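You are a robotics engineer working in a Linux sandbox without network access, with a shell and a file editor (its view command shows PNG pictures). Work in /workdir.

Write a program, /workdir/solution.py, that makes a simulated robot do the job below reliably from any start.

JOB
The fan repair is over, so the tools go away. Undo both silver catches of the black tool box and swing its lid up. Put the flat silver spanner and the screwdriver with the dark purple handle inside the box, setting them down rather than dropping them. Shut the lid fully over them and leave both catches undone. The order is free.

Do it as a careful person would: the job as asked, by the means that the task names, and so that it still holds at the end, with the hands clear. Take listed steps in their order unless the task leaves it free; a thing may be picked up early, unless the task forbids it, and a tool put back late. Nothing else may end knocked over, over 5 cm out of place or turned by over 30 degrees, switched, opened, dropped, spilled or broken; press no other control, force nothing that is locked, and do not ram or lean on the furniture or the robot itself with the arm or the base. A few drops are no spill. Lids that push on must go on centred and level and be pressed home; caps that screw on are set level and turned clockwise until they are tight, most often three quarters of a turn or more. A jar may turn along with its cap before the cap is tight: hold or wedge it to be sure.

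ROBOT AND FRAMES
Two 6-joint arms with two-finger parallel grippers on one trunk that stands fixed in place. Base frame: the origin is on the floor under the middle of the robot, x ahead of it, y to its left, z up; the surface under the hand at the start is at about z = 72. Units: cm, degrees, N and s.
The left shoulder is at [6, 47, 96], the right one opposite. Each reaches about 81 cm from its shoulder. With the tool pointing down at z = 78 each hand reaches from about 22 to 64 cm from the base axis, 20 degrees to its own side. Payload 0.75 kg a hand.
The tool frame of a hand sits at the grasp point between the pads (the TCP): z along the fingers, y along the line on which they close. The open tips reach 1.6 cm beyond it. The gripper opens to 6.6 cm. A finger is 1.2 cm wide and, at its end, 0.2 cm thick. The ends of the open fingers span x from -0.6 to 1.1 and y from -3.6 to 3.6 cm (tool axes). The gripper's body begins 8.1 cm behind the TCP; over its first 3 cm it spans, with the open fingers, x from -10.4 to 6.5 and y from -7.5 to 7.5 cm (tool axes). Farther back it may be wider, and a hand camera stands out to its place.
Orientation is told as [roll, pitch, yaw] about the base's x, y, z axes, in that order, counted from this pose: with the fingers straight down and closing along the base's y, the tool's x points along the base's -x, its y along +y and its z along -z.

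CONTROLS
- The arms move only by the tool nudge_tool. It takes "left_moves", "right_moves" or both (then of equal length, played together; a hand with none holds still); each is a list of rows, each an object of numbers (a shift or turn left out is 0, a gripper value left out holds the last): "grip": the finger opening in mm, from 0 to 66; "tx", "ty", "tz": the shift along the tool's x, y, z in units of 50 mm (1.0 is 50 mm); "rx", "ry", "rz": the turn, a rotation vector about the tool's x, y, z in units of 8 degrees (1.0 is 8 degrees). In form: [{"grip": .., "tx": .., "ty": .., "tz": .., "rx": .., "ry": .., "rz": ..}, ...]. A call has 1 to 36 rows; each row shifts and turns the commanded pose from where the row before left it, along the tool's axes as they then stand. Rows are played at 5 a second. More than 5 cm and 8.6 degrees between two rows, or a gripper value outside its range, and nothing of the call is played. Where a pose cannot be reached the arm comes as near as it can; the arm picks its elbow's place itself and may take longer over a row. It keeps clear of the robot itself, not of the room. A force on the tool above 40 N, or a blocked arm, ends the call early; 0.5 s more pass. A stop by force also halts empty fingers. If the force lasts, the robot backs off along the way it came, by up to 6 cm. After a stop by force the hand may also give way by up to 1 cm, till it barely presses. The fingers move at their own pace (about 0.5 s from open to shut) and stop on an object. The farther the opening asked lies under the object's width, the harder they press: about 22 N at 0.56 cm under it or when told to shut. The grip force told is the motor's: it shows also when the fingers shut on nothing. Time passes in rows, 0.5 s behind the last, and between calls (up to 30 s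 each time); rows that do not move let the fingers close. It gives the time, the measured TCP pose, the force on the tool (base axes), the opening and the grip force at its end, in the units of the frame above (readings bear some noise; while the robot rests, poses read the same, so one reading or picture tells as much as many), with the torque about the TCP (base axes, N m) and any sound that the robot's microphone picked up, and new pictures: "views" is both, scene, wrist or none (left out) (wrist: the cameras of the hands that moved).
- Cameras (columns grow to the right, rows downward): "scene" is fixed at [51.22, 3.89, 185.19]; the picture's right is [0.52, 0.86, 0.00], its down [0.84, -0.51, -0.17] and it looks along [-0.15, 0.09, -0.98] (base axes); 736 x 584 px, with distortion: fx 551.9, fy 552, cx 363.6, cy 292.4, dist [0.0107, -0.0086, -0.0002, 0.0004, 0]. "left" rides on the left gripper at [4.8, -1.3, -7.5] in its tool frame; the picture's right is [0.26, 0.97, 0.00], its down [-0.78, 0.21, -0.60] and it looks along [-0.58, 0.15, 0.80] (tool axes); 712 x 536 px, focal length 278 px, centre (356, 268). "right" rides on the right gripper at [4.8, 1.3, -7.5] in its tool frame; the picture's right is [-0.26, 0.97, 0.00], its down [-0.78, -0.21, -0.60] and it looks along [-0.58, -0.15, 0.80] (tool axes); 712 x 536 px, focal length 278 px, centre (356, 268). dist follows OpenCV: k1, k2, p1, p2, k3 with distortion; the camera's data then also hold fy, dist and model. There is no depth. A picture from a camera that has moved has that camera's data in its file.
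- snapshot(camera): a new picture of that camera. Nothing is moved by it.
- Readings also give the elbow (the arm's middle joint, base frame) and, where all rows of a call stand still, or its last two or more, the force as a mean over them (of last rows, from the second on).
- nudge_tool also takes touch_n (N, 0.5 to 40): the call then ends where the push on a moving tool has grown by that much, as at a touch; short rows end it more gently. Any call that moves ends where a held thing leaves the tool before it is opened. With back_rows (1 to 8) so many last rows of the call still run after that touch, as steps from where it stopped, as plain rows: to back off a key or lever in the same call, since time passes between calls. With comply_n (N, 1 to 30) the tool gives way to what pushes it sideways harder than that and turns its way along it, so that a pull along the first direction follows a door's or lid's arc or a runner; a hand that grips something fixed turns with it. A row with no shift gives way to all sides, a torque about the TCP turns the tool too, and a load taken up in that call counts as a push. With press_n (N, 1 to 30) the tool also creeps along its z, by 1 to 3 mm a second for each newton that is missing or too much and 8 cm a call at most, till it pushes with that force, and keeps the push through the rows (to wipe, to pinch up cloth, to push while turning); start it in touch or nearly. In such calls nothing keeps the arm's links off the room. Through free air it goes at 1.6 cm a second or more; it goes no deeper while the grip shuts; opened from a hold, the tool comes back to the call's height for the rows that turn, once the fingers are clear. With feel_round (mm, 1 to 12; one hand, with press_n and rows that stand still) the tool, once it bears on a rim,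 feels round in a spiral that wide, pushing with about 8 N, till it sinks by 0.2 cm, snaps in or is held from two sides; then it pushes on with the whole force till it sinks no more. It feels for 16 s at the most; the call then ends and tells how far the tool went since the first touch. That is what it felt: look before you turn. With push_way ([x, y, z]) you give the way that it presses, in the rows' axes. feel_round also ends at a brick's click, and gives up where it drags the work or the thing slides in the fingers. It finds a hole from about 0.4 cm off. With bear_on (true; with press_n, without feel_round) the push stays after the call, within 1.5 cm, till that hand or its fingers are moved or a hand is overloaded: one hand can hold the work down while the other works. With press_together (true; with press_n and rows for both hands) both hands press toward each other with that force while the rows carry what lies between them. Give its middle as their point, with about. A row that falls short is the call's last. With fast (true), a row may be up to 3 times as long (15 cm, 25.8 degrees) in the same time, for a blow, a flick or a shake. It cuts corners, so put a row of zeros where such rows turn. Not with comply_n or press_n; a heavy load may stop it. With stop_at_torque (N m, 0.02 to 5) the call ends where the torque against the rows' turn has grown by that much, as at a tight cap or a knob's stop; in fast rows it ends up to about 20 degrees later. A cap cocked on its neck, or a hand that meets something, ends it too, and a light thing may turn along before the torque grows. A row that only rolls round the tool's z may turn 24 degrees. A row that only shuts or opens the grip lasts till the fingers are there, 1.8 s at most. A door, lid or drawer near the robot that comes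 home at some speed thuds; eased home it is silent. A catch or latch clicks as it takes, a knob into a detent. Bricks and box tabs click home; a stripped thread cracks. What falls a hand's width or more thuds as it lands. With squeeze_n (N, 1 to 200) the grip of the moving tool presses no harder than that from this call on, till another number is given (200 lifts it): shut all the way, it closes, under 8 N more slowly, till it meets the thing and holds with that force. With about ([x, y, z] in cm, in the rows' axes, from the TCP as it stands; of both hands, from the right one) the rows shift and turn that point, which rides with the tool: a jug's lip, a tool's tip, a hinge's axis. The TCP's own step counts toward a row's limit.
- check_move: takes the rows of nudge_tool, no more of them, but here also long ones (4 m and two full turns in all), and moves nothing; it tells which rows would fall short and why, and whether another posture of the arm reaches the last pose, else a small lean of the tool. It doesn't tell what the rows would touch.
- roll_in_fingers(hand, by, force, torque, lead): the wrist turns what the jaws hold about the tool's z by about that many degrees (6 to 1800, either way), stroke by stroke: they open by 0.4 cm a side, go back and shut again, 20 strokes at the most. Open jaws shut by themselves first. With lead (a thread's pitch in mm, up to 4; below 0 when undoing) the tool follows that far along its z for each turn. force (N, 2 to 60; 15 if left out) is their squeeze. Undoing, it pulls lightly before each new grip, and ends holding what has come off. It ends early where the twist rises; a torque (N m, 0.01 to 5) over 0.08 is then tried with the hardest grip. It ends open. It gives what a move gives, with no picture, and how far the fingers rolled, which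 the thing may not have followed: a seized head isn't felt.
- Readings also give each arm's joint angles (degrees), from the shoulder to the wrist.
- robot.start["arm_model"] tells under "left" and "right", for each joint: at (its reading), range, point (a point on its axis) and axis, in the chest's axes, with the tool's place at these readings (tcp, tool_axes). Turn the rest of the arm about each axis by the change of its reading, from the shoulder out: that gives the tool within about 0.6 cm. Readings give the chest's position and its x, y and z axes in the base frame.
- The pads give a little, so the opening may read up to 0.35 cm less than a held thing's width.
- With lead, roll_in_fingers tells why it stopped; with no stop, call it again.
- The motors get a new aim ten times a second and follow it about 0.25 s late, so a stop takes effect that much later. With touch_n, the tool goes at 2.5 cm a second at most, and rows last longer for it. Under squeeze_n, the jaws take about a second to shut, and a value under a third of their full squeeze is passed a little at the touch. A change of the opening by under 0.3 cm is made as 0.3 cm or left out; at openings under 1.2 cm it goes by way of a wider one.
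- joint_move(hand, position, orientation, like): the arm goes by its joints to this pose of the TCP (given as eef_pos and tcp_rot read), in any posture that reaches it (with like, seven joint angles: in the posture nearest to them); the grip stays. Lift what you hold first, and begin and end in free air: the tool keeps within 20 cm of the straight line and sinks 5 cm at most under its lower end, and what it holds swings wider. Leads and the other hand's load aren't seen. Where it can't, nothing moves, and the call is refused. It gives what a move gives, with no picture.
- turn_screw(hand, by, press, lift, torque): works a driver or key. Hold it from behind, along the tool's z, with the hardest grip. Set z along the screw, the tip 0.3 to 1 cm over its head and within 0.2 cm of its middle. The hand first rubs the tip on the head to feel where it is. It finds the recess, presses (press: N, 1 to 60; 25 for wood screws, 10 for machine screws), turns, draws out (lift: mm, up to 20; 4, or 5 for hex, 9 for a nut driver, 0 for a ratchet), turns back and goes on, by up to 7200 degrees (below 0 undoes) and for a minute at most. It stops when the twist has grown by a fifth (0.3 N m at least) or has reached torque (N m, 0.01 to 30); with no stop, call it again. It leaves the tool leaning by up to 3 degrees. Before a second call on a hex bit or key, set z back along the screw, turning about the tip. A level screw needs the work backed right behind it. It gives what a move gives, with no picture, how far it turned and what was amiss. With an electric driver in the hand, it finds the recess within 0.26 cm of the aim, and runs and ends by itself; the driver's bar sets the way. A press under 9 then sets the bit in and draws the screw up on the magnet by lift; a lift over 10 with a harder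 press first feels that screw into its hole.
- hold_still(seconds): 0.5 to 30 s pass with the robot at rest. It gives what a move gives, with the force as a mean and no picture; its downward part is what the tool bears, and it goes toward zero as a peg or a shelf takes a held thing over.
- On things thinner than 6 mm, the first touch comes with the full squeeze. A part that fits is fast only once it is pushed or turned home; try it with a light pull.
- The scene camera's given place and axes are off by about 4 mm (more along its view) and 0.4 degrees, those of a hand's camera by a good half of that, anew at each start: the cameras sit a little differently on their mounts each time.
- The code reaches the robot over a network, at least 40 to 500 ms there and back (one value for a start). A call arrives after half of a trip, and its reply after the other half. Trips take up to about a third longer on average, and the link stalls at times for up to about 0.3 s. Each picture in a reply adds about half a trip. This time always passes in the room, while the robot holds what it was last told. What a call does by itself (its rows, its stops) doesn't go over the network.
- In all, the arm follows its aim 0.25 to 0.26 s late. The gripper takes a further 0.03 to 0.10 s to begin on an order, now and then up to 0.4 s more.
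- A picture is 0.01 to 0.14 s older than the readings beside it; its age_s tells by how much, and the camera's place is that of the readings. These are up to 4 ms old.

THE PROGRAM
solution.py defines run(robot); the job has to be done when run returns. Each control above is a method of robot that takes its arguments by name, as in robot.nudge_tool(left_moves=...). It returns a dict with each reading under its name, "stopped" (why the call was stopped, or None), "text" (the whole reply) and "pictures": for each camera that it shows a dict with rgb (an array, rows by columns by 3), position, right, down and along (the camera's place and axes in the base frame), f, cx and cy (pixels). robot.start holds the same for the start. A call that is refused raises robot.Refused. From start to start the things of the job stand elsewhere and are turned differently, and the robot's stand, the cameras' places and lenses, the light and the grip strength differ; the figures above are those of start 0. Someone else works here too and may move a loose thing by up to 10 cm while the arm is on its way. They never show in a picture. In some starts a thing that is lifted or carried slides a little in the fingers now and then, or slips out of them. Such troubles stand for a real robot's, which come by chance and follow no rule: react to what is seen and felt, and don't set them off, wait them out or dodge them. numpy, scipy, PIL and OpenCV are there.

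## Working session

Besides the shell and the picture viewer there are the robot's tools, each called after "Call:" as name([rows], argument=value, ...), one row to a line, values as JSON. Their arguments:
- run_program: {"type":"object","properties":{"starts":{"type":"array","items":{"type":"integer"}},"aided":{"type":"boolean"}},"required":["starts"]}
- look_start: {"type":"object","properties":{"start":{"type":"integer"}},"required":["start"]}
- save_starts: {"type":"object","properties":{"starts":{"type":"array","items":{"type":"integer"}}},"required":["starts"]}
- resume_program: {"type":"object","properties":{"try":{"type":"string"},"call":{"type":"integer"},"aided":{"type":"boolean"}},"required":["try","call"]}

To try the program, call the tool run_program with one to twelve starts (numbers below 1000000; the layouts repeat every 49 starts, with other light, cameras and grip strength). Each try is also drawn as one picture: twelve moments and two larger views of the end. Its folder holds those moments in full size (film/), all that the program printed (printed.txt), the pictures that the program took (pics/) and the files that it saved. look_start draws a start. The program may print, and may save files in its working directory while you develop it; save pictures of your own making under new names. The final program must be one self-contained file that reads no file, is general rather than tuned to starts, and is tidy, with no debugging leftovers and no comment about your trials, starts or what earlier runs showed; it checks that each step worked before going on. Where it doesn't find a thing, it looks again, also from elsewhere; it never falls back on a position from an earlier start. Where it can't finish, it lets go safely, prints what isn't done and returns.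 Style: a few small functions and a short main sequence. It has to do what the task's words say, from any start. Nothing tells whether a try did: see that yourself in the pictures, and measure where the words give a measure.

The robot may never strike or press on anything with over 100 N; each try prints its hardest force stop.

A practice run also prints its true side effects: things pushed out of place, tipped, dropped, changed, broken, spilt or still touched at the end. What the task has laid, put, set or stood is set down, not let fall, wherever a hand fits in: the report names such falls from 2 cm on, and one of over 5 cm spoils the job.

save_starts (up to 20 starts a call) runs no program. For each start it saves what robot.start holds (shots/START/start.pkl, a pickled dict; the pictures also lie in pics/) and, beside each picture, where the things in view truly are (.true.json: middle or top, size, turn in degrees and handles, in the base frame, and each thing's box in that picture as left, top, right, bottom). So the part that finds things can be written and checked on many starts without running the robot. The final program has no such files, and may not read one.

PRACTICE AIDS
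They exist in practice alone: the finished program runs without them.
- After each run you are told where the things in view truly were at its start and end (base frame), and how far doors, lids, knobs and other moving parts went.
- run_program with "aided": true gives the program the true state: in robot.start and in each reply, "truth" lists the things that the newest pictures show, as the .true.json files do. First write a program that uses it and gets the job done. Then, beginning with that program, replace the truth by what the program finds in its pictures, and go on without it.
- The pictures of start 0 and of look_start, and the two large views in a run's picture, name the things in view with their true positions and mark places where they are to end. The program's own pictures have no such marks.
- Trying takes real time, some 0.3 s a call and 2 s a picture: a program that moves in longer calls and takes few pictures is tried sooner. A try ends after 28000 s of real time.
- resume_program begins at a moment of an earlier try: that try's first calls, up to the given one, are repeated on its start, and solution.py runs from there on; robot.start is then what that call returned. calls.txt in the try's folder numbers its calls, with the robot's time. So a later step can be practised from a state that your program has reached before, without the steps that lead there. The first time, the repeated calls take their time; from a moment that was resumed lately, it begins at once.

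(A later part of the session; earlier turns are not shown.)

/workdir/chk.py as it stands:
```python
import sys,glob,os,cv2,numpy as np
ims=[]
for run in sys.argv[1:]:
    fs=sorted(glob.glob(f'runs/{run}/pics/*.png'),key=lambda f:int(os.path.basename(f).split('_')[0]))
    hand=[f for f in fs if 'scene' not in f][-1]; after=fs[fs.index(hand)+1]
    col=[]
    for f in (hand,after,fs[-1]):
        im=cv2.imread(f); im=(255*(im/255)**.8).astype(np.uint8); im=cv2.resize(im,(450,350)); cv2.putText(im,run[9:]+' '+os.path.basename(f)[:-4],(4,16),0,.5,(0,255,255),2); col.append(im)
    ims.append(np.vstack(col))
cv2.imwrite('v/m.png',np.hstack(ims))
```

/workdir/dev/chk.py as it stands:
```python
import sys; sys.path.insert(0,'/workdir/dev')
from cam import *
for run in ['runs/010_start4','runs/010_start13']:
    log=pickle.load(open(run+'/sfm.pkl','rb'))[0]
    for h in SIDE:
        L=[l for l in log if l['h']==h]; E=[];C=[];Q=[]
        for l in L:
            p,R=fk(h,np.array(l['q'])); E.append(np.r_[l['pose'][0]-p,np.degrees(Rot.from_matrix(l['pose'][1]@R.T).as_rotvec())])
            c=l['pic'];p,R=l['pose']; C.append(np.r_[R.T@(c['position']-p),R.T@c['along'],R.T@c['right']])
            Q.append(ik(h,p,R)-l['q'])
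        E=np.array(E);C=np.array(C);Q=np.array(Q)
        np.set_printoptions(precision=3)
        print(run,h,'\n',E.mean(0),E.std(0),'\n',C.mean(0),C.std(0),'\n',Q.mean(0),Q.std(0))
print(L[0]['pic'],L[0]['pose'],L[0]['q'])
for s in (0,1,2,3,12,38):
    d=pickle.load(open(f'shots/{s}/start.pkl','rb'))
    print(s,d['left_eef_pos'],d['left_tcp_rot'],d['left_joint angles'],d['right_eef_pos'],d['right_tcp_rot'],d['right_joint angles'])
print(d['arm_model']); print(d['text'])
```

View /workdir/runs/066_start20405/film.png

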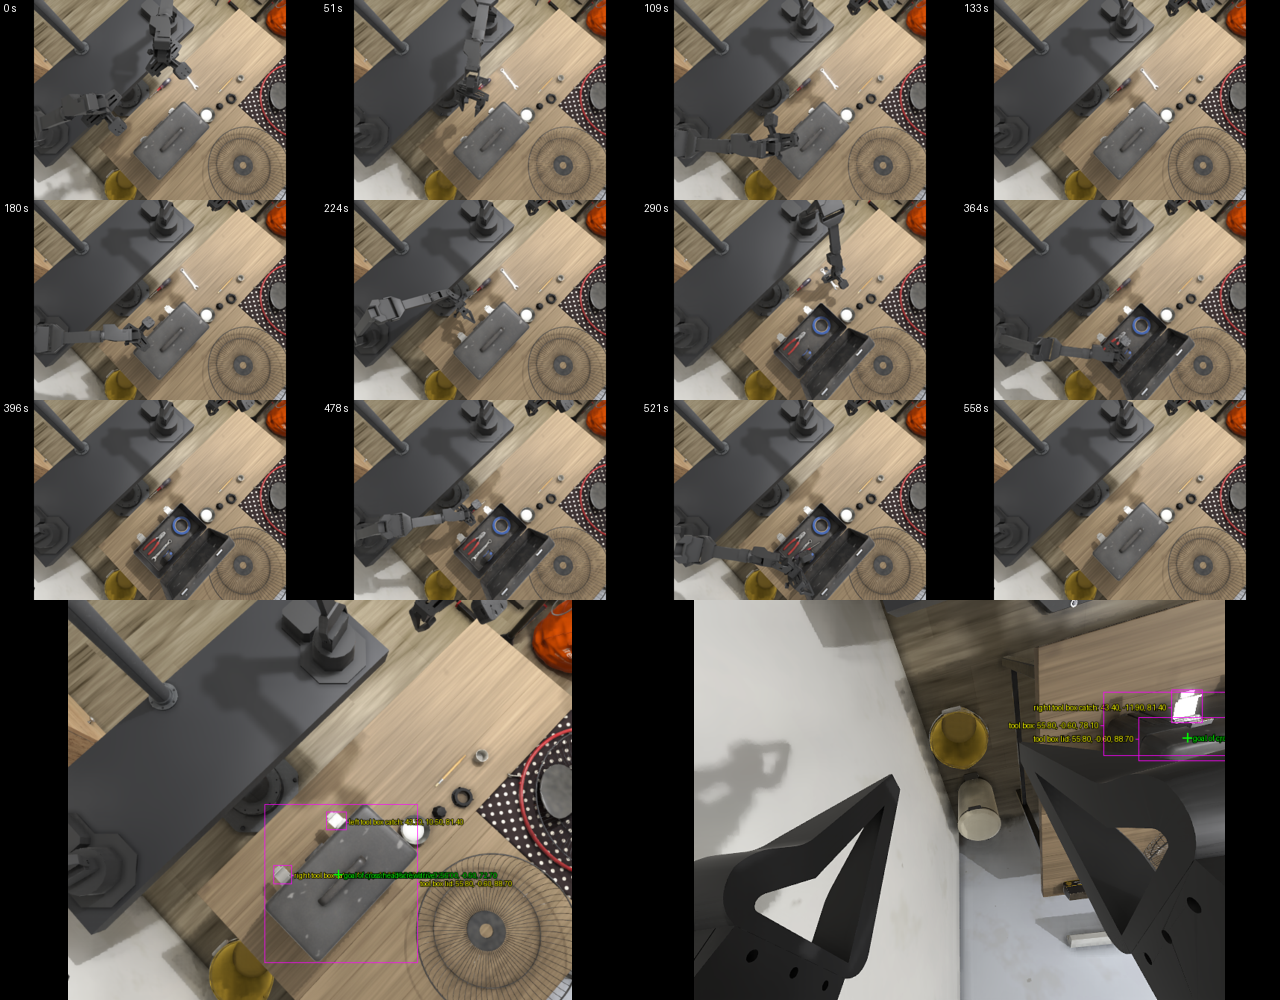

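Call:
run_program(starts=[223485,84335,172435,75870,873581,701411,255895,958892,495668,220921,774499,244552])

```text
start 223485: the program ran to its end; ended at 590 s after 164 calls; force stops 0; side effects: none; picture: runs/067_start223485/film.png
truly, at the start (base frame, cm): left tool box catch middle [34.6, 1.2, 84.3], turned to 0.0 degrees (shut 0.0, open 100.0); right tool box catch middle [34.6, -21.2, 84.3], turned to 0.0 degrees (shut 0.0, open 100.0); tool box lid middle [45.8, -10.0, 88.7], turned to -0.0 degrees (shut 0.0, open 105.0); spanner middle [33.3, 29.2, 72.4], turned -26.0 degrees; tool box middle [45.9, -10.0, 78.1], turned -90.0 degrees; cross-head screwdriver middle [24.6, 11.6, 73.5], turned 57.0 degrees
truly, at the end (base frame, cm): left tool box catch middle [32.9, 1.9, 81.4], turned to 100.0 degrees (shut 0.0, open 100.0); right tool box catch middle [31.8, -20.5, 81.4], turned to 100.0 degrees (shut 0.0, open 100.0); tool box lid middle [44.8, -9.9, 88.7], turned to -0.0 degrees (shut 0.0, open 105.0); tool box middle [44.9, -9.9, 78.1], turned -93.0 degrees; cross-head screwdriver middle [47.2, -13.6, 74.3], turned -107.0 degrees
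truly, parts that move: left tool box catch turns from 0 (shut) to 100 (open) degrees: 0 at the start, 0 to 100 on the way, 100 at the end; right tool box catch turns from 0 (shut) to 100 (open) degrees: 0 at the start, 0 to 100 on the way, 100 at the end; tool box lid turns from 0 (shut) to 105 (open) degrees: -0 at the start, -0 to 105 on the way, -0 at the end; rim ring clip turns from 0 (shut) to 80 (open) degrees: 80 at the start, 80 to 80 on the way, 80 at the end
Both tools are in the box, the lid is shut and the catches are undone.

start 84335: the program ran to its end; ended at 599 s after 183 calls; force stops 0; side effects: none; picture: runs/067_start84335/film.png
truly, at the start (base frame, cm): left tool box catch middle [58.8, -18.1, 84.3], turned to 0.0 degrees (shut 0.0, open 100.0); right tool box catch middle [57.1, 4.2, 84.3], turned to 0.0 degrees (shut 0.0, open 100.0); tool box lid middle [46.8, -7.8, 88.7], turned to -0.0 degrees (shut 0.0, open 105.0); spanner middle [28.7, 28.6, 72.4], turned 39.0 degrees; tool box middle [46.7, -7.8, 78.1], turned 94.0 degrees; cross-head screwdriver middle [25.4, 2.3, 73.5], turned -85.0 degrees
truly, at the end (base frame, cm): left tool box catch middle [60.0, -16.1, 81.4], turned to 100.0 degrees (shut 0.0, open 100.0); right tool box catch middle [55.7, 5.9, 81.4], turned to 100.0 degrees (shut 0.0, open 100.0); tool box lid middle [45.6, -7.5, 88.7], turned to -0.0 degrees (shut 0.0, open 105.0); spanner middle [43.3, 1.3, 72.8], turned 101.0 degrees; tool box middle [45.5, -7.5, 78.1], turned 101.0 degrees; cross-head screwdriver middle [41.3, -4.3, 73.7], turned -87.0 degrees
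truly, parts that move: left tool box catch turns from 0 (shut) to 100 (open) degrees: 0 at the start, 0 to 100 on the way, 100 at the end; right tool box catch turns from 0 (shut) to 100 (open) degrees: 0 at the start, 0 to 100 on the way, 100 at the end; tool box lid turns from 0 (shut) to 105 (open) degrees: -0 at the start, -0 to 105 on the way, -0 at the end; rim ring clip turns from 0 (shut) to 80 (open) degrees: 80 at the start, 80 to 80 on the way, 80 at the end
Both tools are in the box, the lid is shut and the catches are undone.

start 172435: the program ran to its end; ended at 487 s after 149 calls; force stops 0; side effects: none; picture: runs/067_start172435/film.png
truly, at the start (base frame, cm): left tool box catch middle [39.6, 6.2, 84.3], turned to 0.0 degrees (shut 0.0, open 100.0); right tool box catch middle [39.6, -16.2, 84.3], turned to 0.0 degrees (shut 0.0, open 100.0); tool box lid middle [50.8, -5.0, 88.7], turned to -0.0 degrees (shut 0.0, open 105.0); spanner middle [39.8, 20.7, 72.4], turned -7.0 degrees; tool box middle [50.9, -5.0, 78.1], turned -90.0 degrees; cross-head screwdriver middle [33.6, -0.7, 73.5], turned -71.0 degrees
truly, at the end (base frame, cm): left tool box catch middle [37.9, 4.8, 81.4], turned to 100.0 degrees (shut 0.0, open 100.0); right tool box catch middle [38.7, -17.6, 81.4], turned to 100.0 degrees (shut 0.0, open 100.0); tool box lid middle [50.7, -5.9, 88.7], turned to -0.0 degrees (shut 0.0, open 105.0); spanner middle [54.8, -7.1, 72.8], turned -117.0 degrees; tool box middle [50.8, -5.9, 78.1], turned -88.0 degrees; cross-head screwdriver middle [51.0, -11.3, 73.9], turned -104.0 degrees
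truly, parts that move: left tool box catch turns from 0 (shut) to 100 (open) degrees: 0 at the start, 0 to 100 on the way, 100 at the end; right tool box catch turns from 0 (shut) to 100 (open) degrees: 0 at the start, 0 to 100 on the way, 100 at the end; tool box lid turns from 0 (shut) to 105 (open) degrees: -0 at the start, -0 to 105 on the way, -0 at the end; rim ring clip turns from 0 (shut) to 80 (open) degrees: 80 at the start, 80 to 80 on the way, 80 at the end
Both tools are in the box, the lid is shut and the catches are undone.

start 75870: the program ran to its end; ended at 518 s after 165 calls; force stops 0; side effects: none; picture: runs/067_start75870/film.png
truly, at the start (base frame, cm): left tool box catch middle [39.6, 6.2, 84.3], turned to 0.0 degrees (shut 0.0, open 100.0); right tool box catch middle [39.6, -16.2, 84.3], turned to 0.0 degrees (shut 0.0, open 100.0); tool box lid middle [50.8, -5.0, 88.7], turned to -0.0 degrees (shut 0.0, open 105.0); spanner middle [31.6, 30.7, 72.4], turned 151.0 degrees; tool box middle [50.9, -5.0, 78.1], turned -90.0 degrees; cross-head screwdriver middle [30.1, 5.5, 73.5], turned 37.0 degrees
truly, at the end (base frame, cm): left tool box catch middle [38.1, 4.7, 81.4], turned to 100.0 degrees (shut 0.0, open 100.0); right tool box catch middle [39.1, -17.7, 81.4], turned to 100.0 degrees (shut 0.0, open 100.0); tool box lid middle [51.0, -6.0, 88.7], turned to -0.0 degrees (shut 0.0, open 105.0); spanner middle [51.7, -5.6, 72.8], turned -27.0 degrees; tool box middle [51.1, -5.9, 78.1], turned -87.0 degrees; cross-head screwdriver middle [54.2, -11.7, 74.4], turned -106.0 degrees
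truly, parts that move: left tool box catch turns from 0 (shut) to 100 (open) degrees: 0 at the start, 0 to 100 on the way, 100 at the end; right tool box catch turns from 0 (shut) to 100 (open) degrees: 0 at the start, 0 to 100 on the way, 100 at the end; tool box lid turns from 0 (shut) to 105 (open) degrees: -0 at the start, -0 to 105 on the way, -0 at the end
Both tools are in the box, the lid is shut and the catches are undone.

start 873581: the program ran to its end; ended at 599 s after 182 calls; force stops 0; side effects: none; picture: runs/067_start873581/film.png
truly, at the start (base frame, cm): left tool box catch middle [39.6, 6.2, 84.3], turned to 0.0 degrees (shut 0.0, open 100.0); right tool box catch middle [39.6, -16.2, 84.3], turned to 0.0 degrees (shut 0.0, open 100.0); tool box lid middle [50.8, -5.0, 88.7], turned to -0.0 degrees (shut 0.0, open 105.0); spanner middle [37.3, 29.7, 72.4], turned 128.0 degrees; tool box middle [50.9, -5.0, 78.1], turned -90.0 degrees; cross-head screwdriver middle [32.0, 1.0, 73.5], turned -120.0 degrees
truly, at the end (base frame, cm): left tool box catch middle [38.3, 5.3, 81.4], turned to 100.0 degrees (shut 0.0, open 100.0); right tool box catch middle [39.0, -17.1, 81.4], turned to 100.0 degrees (shut 0.0, open 100.0); tool box lid middle [51.1, -5.5, 88.7], turned to -0.0 degrees (shut 0.0, open 105.0); spanner middle [54.3, -8.6, 72.8], turned 63.0 degrees; tool box middle [51.1, -5.5, 78.1], turned -88.0 degrees; cross-head screwdriver middle [51.7, -11.3, 73.8], turned -104.0 degrees
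truly, parts that move: left tool box catch turns from 0 (shut) to 100 (open) degrees: 0 at the start, 0 to 100 on the way, 100 at the end; right tool box catch turns from 0 (shut) to 100 (open) degrees: 0 at the start, 0 to 100 on the way, 100 at the end; tool box lid turns from 0 (shut) to 105 (open) degrees: -0 at the start, -0 to 105 on the way, -0 at the end
Both tools are in the box, the lid is shut and the catches are undone.

start 701411: the program ran to its end; ended at 606 s after 155 calls; force stops 0; side effects: none; picture: runs/067_start701411/film.png
truly, at the start (base frame, cm): left tool box catch middle [45.0, 3.8, 84.3], turned to 0.0 degrees (shut 0.0, open 100.0); right tool box catch middle [44.6, -18.6, 84.3], turned to 0.0 degrees (shut 0.0, open 100.0); tool box lid middle [56.0, -7.6, 88.7], turned to -0.0 degrees (shut 0.0, open 105.0); spanner middle [41.8, 22.0, 72.4], turned 94.0 degrees; tool box middle [56.1, -7.6, 78.1], turned -91.0 degrees; cross-head screwdriver middle [31.5, 7.5, 73.5], turned 108.0 degrees
truly, at the end (base frame, cm): left tool box catch middle [43.4, 2.9, 81.4], turned to 100.0 degrees (shut 0.0, open 100.0); right tool box catch middle [43.1, -19.5, 81.4], turned to 100.0 degrees (shut 0.0, open 100.0); tool box lid middle [55.7, -8.4, 88.7], turned to -0.0 degrees (shut 0.0, open 105.0); spanner middle [56.9, -17.6, 72.8], turned 105.0 degrees; tool box middle [55.8, -8.5, 78.1], turned -91.0 degrees; cross-head screwdriver middle [58.4, -14.4, 73.7], turned -108.0 degrees
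truly, parts that move: left tool box catch turns from 0 (shut) to 100 (open) degrees: 0 at the start, 0 to 100 on the way, 100 at the end; right tool box catch turns from 0 (shut) to 100 (open) degrees: 0 at the start, 0 to 100 on the way, 100 at the end; tool box lid turns from 0 (shut) to 105 (open) degrees: -0 at the start, -0 to 105 on the way, -0 at the end; right table drawer slides from 0 (shut) to 300 (open) mm: 0 at the start, 0 to 0 on the way, 0 at the end; left table drawer slides from 0 (shut) to 300 (open) mm: 0 at the start, 0 to 0 on the way, 0 at the end
Both tools are in the box, the lid is shut and the catches are undone.

start 255895: the program ran to its end; ended at 495 s after 154 calls; force stops 0; side effects: none; picture: runs/067_start255895/film.png
truly, at the start (base frame, cm): left tool box catch middle [44.6, 6.2, 84.3], turned to 0.0 degrees (shut 0.0, open 100.0); right tool box catch middle [44.6, -16.2, 84.3], turned to 0.0 degrees (shut 0.0, open 100.0); tool box lid middle [55.8, -5.0, 88.7], turned to -0.0 degrees (shut 0.0, open 105.0); spanner middle [38.2, 25.3, 72.4], turned -43.0 degrees; tool box middle [55.9, -5.0, 78.1], turned -90.0 degrees; cross-head screwdriver middle [39.0, -6.5, 73.5], turned -113.0 degrees
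truly, at the end (base frame, cm): left tool box catch middle [43.1, 5.3, 81.4], turned to 100.0 degrees (shut 0.0, open 100.0); right tool box catch middle [43.4, -17.1, 81.4], turned to 100.0 degrees (shut 0.0, open 100.0); tool box lid middle [55.7, -5.7, 88.7], turned to -0.0 degrees (shut 0.0, open 105.0); spanner middle [58.6, -13.6, 72.8], turned -89.0 degrees; tool box middle [55.8, -5.7, 78.1], turned -89.0 degrees; cross-head screwdriver middle [59.2, -3.2, 74.7], turned 59.0 degrees
truly, parts that move: left tool box catch turns from 0 (shut) to 100 (open) degrees: 0 at the start, 0 to 100 on the way, 100 at the end; right tool box catch turns from 0 (shut) to 100 (open) degrees: 0 at the start, 0 to 100 on the way, 100 at the end; tool box lid turns from 0 (shut) to 105 (open) degrees: -0 at the start, -0 to 105 on the way, -0 at the end; right table drawer slides from 0 (shut) to 300 (open) mm: 0 at the start, 0 to 0 on the way, 0 at the end; left table drawer slides from 0 (shut) to 300 (open) mm: 0 at the start, 0 to 0 on the way, 0 at the end
Both tools are in the box, the lid is shut and the catches are undone.

start 958892: the program ran to its end; ended at 578 s after 180 calls; force stops 0; side effects: none; picture: runs/067_start958892/film.png
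truly, at the start (base frame, cm): left tool box catch middle [39.6, 6.2, 84.3], turned to 0.0 degrees (shut 0.0, open 100.0); right tool box catch middle [39.6, -16.2, 84.3], turned to 0.0 degrees (shut 0.0, open 100.0); tool box lid middle [50.8, -5.0, 88.7], turned to -0.0 degrees (shut 0.0, open 105.0); spanner middle [24.9, 20.3, 72.4], turned -91.0 degrees; tool box middle [50.9, -5.0, 78.1], turned -90.0 degrees; cross-head screwdriver middle [30.0, -2.6, 73.5], turned -138.0 degrees
truly, at the end (base frame, cm): left tool box catch middle [38.0, 4.8, 81.4], turned to 100.0 degrees (shut 0.0, open 100.0); right tool box catch middle [38.9, -17.6, 81.4], turned to 100.0 degrees (shut 0.0, open 100.0); tool box lid middle [50.9, -5.9, 88.7], turned to -0.0 degrees (shut 0.0, open 105.0); spanner middle [51.2, -5.9, 72.8], turned 154.0 degrees; tool box middle [51.0, -5.9, 78.1], turned -88.0 degrees; cross-head screwdriver middle [53.6, -12.1, 74.5], turned -104.0 degrees
truly, parts that move: left tool box catch turns from 0 (shut) to 100 (open) degrees: 0 at the start, 0 to 100 on the way, 100 at the end; right tool box catch turns from 0 (shut) to 100 (open) degrees: 0 at the start, 0 to 100 on the way, 100 at the end; tool box lid turns from 0 (shut) to 105 (open) degrees: -0 at the start, -0 to 105 on the way, -0 at the end; rim ring clip turns from 0 (shut) to 80 (open) degrees: 80 at the start, 80 to 80 on the way, 80 at the end
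Both tools are in the box, the lid is shut and the catches are undone.

start 495668: the program ran to its end; ended at 532 s after 161 calls; force stops 0; side effects: none; picture: runs/067_start495668/film.png
truly, at the start (base frame, cm): left tool box catch middle [39.4, -1.5, 84.3], turned to 0.0 degrees (shut 0.0, open 100.0); right tool box catch middle [42.0, -23.7, 84.3], turned to 0.0 degrees (shut 0.0, open 100.0); tool box lid middle [51.8, -11.3, 88.7], turned to -0.0 degrees (shut 0.0, open 105.0); spanner middle [50.8, 26.7, 72.4], turned -98.0 degrees; tool box middle [51.9, -11.3, 78.1], turned -83.0 degrees; cross-head screwdriver middle [35.0, -3.9, 73.5], turned -90.0 degrees
truly, at the end (base frame, cm): left tool box catch middle [38.3, -1.7, 81.4], turned to 100.0 degrees (shut 0.0, open 100.0); right tool box catch middle [41.0, -24.0, 81.4], turned to 100.0 degrees (shut 0.0, open 100.0); tool box lid middle [52.0, -11.3, 88.7], turned to -0.0 degrees (shut 0.0, open 105.0); spanner middle [55.4, -9.5, 72.8], turned -112.0 degrees; tool box middle [52.1, -11.3, 78.1], turned -83.0 degrees; cross-head screwdriver middle [58.2, -4.2, 74.1], turned 82.0 degrees
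truly, parts that move: left tool box catch turns from 0 (shut) to 100 (open) degrees: 0 at the start, 0 to 100 on the way, 100 at the end; right tool box catch turns from 0 (shut) to 100 (open) degrees: 0 at the start, 0 to 100 on the way, 100 at the end; tool box lid turns from 0 (shut) to 105 (open) degrees: -0 at the start, -0 to 105 on the way, -0 at the end
Both tools are in the box, the lid is shut and the catches are undone.

start 220921: the program ran to its end; ended at 586 s after 173 calls; force stops 0; side effects: none; picture: runs/067_start220921/film.png
truly, at the start (base frame, cm): left tool box catch middle [56.3, -8.5, 84.3], turned to 0.0 degrees (shut 0.0, open 100.0); right tool box catch middle [59.8, 13.6, 84.3], turned to 0.0 degrees (shut 0.0, open 100.0); tool box lid middle [47.0, 4.3, 88.7], turned to -0.0 degrees (shut 0.0, open 105.0); spanner middle [43.5, 42.4, 72.4], turned 103.0 degrees; tool box middle [46.9, 4.3, 78.1], turned 81.0 degrees; cross-head screwdriver middle [25.0, 17.6, 73.5], turned 86.0 degrees
truly, at the end (base frame, cm): left tool box catch middle [58.2, -7.2, 81.4], turned to 100.0 degrees (shut 0.0, open 100.0); right tool box catch middle [59.4, 15.2, 81.4], turned to 100.0 degrees (shut 0.0, open 100.0); tool box lid middle [46.4, 4.7, 88.7], turned to -0.0 degrees (shut 0.0, open 105.0); spanner middle [45.4, 13.4, 72.8], turned -93.0 degrees; tool box middle [46.3, 4.7, 78.1], turned 87.0 degrees; cross-head screwdriver middle [42.7, 10.6, 73.7], turned -115.0 degrees
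truly, parts that move: left tool box catch turns from 0 (shut) to 100 (open) degrees: 0 at the start, 0 to 100 on the way, 100 at the end; right tool box catch turns from 0 (shut) to 100 (open) degrees: 0 at the start, 0 to 100 on the way, 100 at the end; tool box lid turns from 0 (shut) to 105 (open) degrees: -0 at the start, -0 to 105 on the way, -0 at the end; right table drawer slides from 0 (shut) to 300 (open) mm: 0 at the start, 0 to 0 on the way, 0 at the end; rim ring clip turns from 0 (shut) to 80 (open) degrees: 80 at the start, 80 to 80 on the way, 80 at the end
Both tools are in the box, the lid is shut and the catches are undone.

start 774499: the program ran to its end; ended at 572 s after 164 calls; force stops 0; side effects: none; picture: runs/067_start774499/film.png
truly, at the start (base frame, cm): left tool box catch middle [38.5, 1.3, 84.3], turned to 0.0 degrees (shut 0.0, open 100.0); right tool box catch middle [40.0, -21.0, 84.3], turned to 0.0 degrees (shut 0.0, open 100.0); tool box lid middle [50.4, -9.1, 88.7], turned to -0.0 degrees (shut 0.0, open 105.0); spanner middle [38.6, 30.8, 72.4], turned -32.0 degrees; tool box middle [50.5, -9.1, 78.1], turned -86.0 degrees; cross-head screwdriver middle [30.0, 9.3, 73.5], turned -103.0 degrees
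truly, at the end (base frame, cm): left tool box catch middle [37.1, 0.4, 81.4], turned to 100.0 degrees (shut 0.0, open 100.0); right tool box catch middle [39.2, -21.9, 81.4], turned to 100.0 degrees (shut 0.0, open 100.0); tool box lid middle [50.6, -9.6, 88.7], turned to -0.0 degrees (shut 0.0, open 105.0); spanner middle [50.8, -7.3, 72.8], turned -9.0 degrees; tool box middle [50.6, -9.6, 78.1], turned -85.0 degrees; cross-head screwdriver middle [53.4, -15.5, 73.5], turned -102.0 degrees
truly, parts that move: left tool box catch turns from 0 (shut) to 100 (open) degrees: 0 at the start, 0 to 100 on the way, 100 at the end; right tool box catch turns from 0 (shut) to 100 (open) degrees: 0 at the start, 0 to 100 on the way, 100 at the end; tool box lid turns from 0 (shut) to 105 (open) degrees: -0 at the start, -0 to 105 on the way, -0 at the end; rim ring clip turns from 0 (shut) to 80 (open) degrees: 80 at the start, 80 to 80 on the way, 80 at the end
Both tools are in the box, the lid is shut and the catches are undone.

start 244552: the program ran to its end; ended at 397 s after 116 calls; force stops 0; side effects: none; picture: runs/067_start244552/film.png
truly, at the start (base frame, cm): left tool box catch middle [35.8, 10.9, 84.3], turned to 0.0 degrees (shut 0.0, open 100.0); right tool box catch middle [36.3, -11.5, 84.3], turned to 0.0 degrees (shut 0.0, open 100.0); tool box lid middle [47.2, 0.0, 88.7], turned to -0.0 degrees (shut 0.0, open 105.0); spanner middle [31.4, 29.5, 72.4], turned 8.0 degrees; tool box middle [47.3, 0.0, 78.1], turned -89.0 degrees; cross-head screwdriver middle [26.2, 10.0, 73.5], turned -87.0 degrees
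truly, at the end (base frame, cm): left tool box catch middle [34.8, 11.9, 81.4], turned to 100.0 degrees (shut 0.0, open 100.0); right tool box catch middle [34.7, -10.5, 81.4], turned to 100.0 degrees (shut 0.0, open 100.0); tool box lid middle [47.2, 0.7, 88.7], turned to -0.0 degrees (shut 0.0, open 105.0); spanner middle [47.1, 1.0, 72.8], turned 150.0 degrees; tool box middle [47.2, 0.7, 78.1], turned -90.0 degrees; cross-head screwdriver middle [49.7, -6.1, 73.7], turned -89.0 degrees
truly, parts that move: left tool box catch turns from 0 (shut) to 100 (open) degrees: 0 at the start, 0 to 100 on the way, 100 at the end; right tool box catch turns from 0 (shut) to 100 (open) degrees: 0 at the start, 0 to 100 on the way, 100 at the end; tool box lid turns from 0 (shut) to 105 (open) degrees: -0 at the start, -0 to 105 on the way, -0 at the end; right table drawer slides from 0 (shut) to 300 (open) mm: 0 at the start, 0 to 0 on the way, 0 at the end; left table drawer slides from 0 (shut) to 300 (open) mm: 0 at the start, 0 to 0 on the way, 0 at the end
Both tools are in the box, the lid is shut and the catches are undone.
```

```bash
cd /workdir; python chk.py 067_start223485 067_start255895 067_start958892; cat src/p*.py | diff - solution.py && diff solution.py runs/067_start223485/solution.py && echo same; cp solution.py old/solution_067.py; grep -nE "open\(|pickle|imwrite|truth|import |TODO|debug" solution.py; grep -n "print(" solution.py; awk 'length>120' solution.py | wc -l; python -m pyflakes solution.py 2>&1 | head; cat runs/067_*/printed.txt | sort | uniq -c
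```

```text
same
2:import copy
3:import itertools
5:import cv2
6:import numpy as np
7:from scipy.ndimage import distance_transform_edt, map_coordinates
8:from scipy.spatial.transform import Rotation
1359:        print(f"Not done: the {tool.name} slipped into the box and could not be laid down anew.")
1430:            print(f"The {arm.hand} hand is not clear: {trouble}")
1444:            print(f"Stopped: {trouble}. Not done: {', '.join(name for name, _ in STEPS[done:])}.")
1447:    print("Both tools are in the box, the lid is shut and the catches are undone.")
0
python3.13: No module named pyflakes
     12 Both tools are in the box, the lid is shut and the catches are undone.
```

View /workdir/v/m.png

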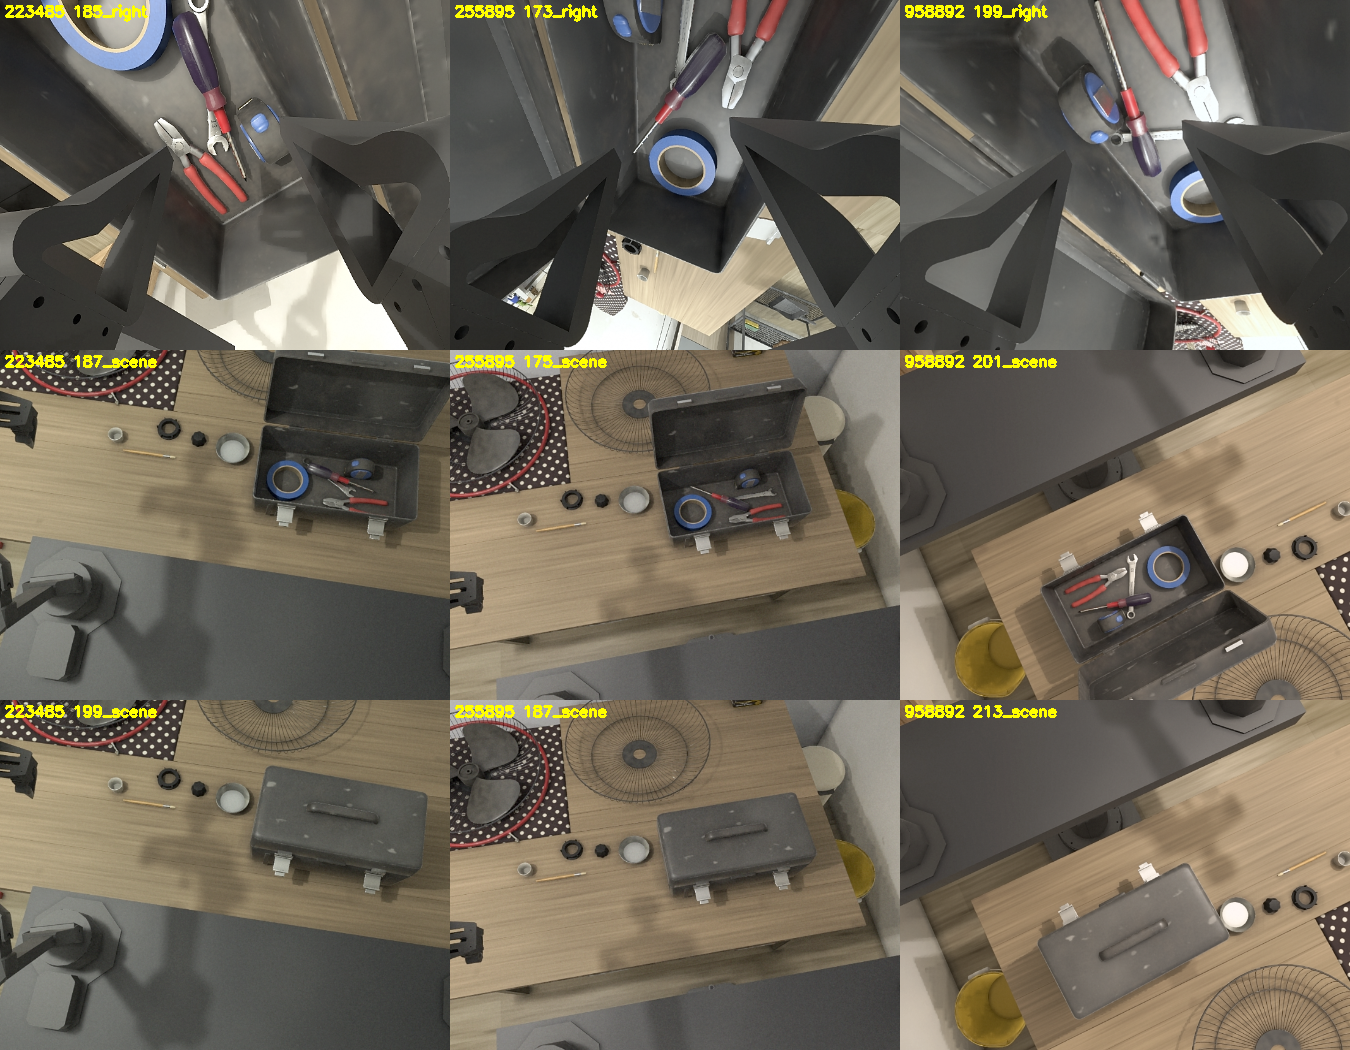

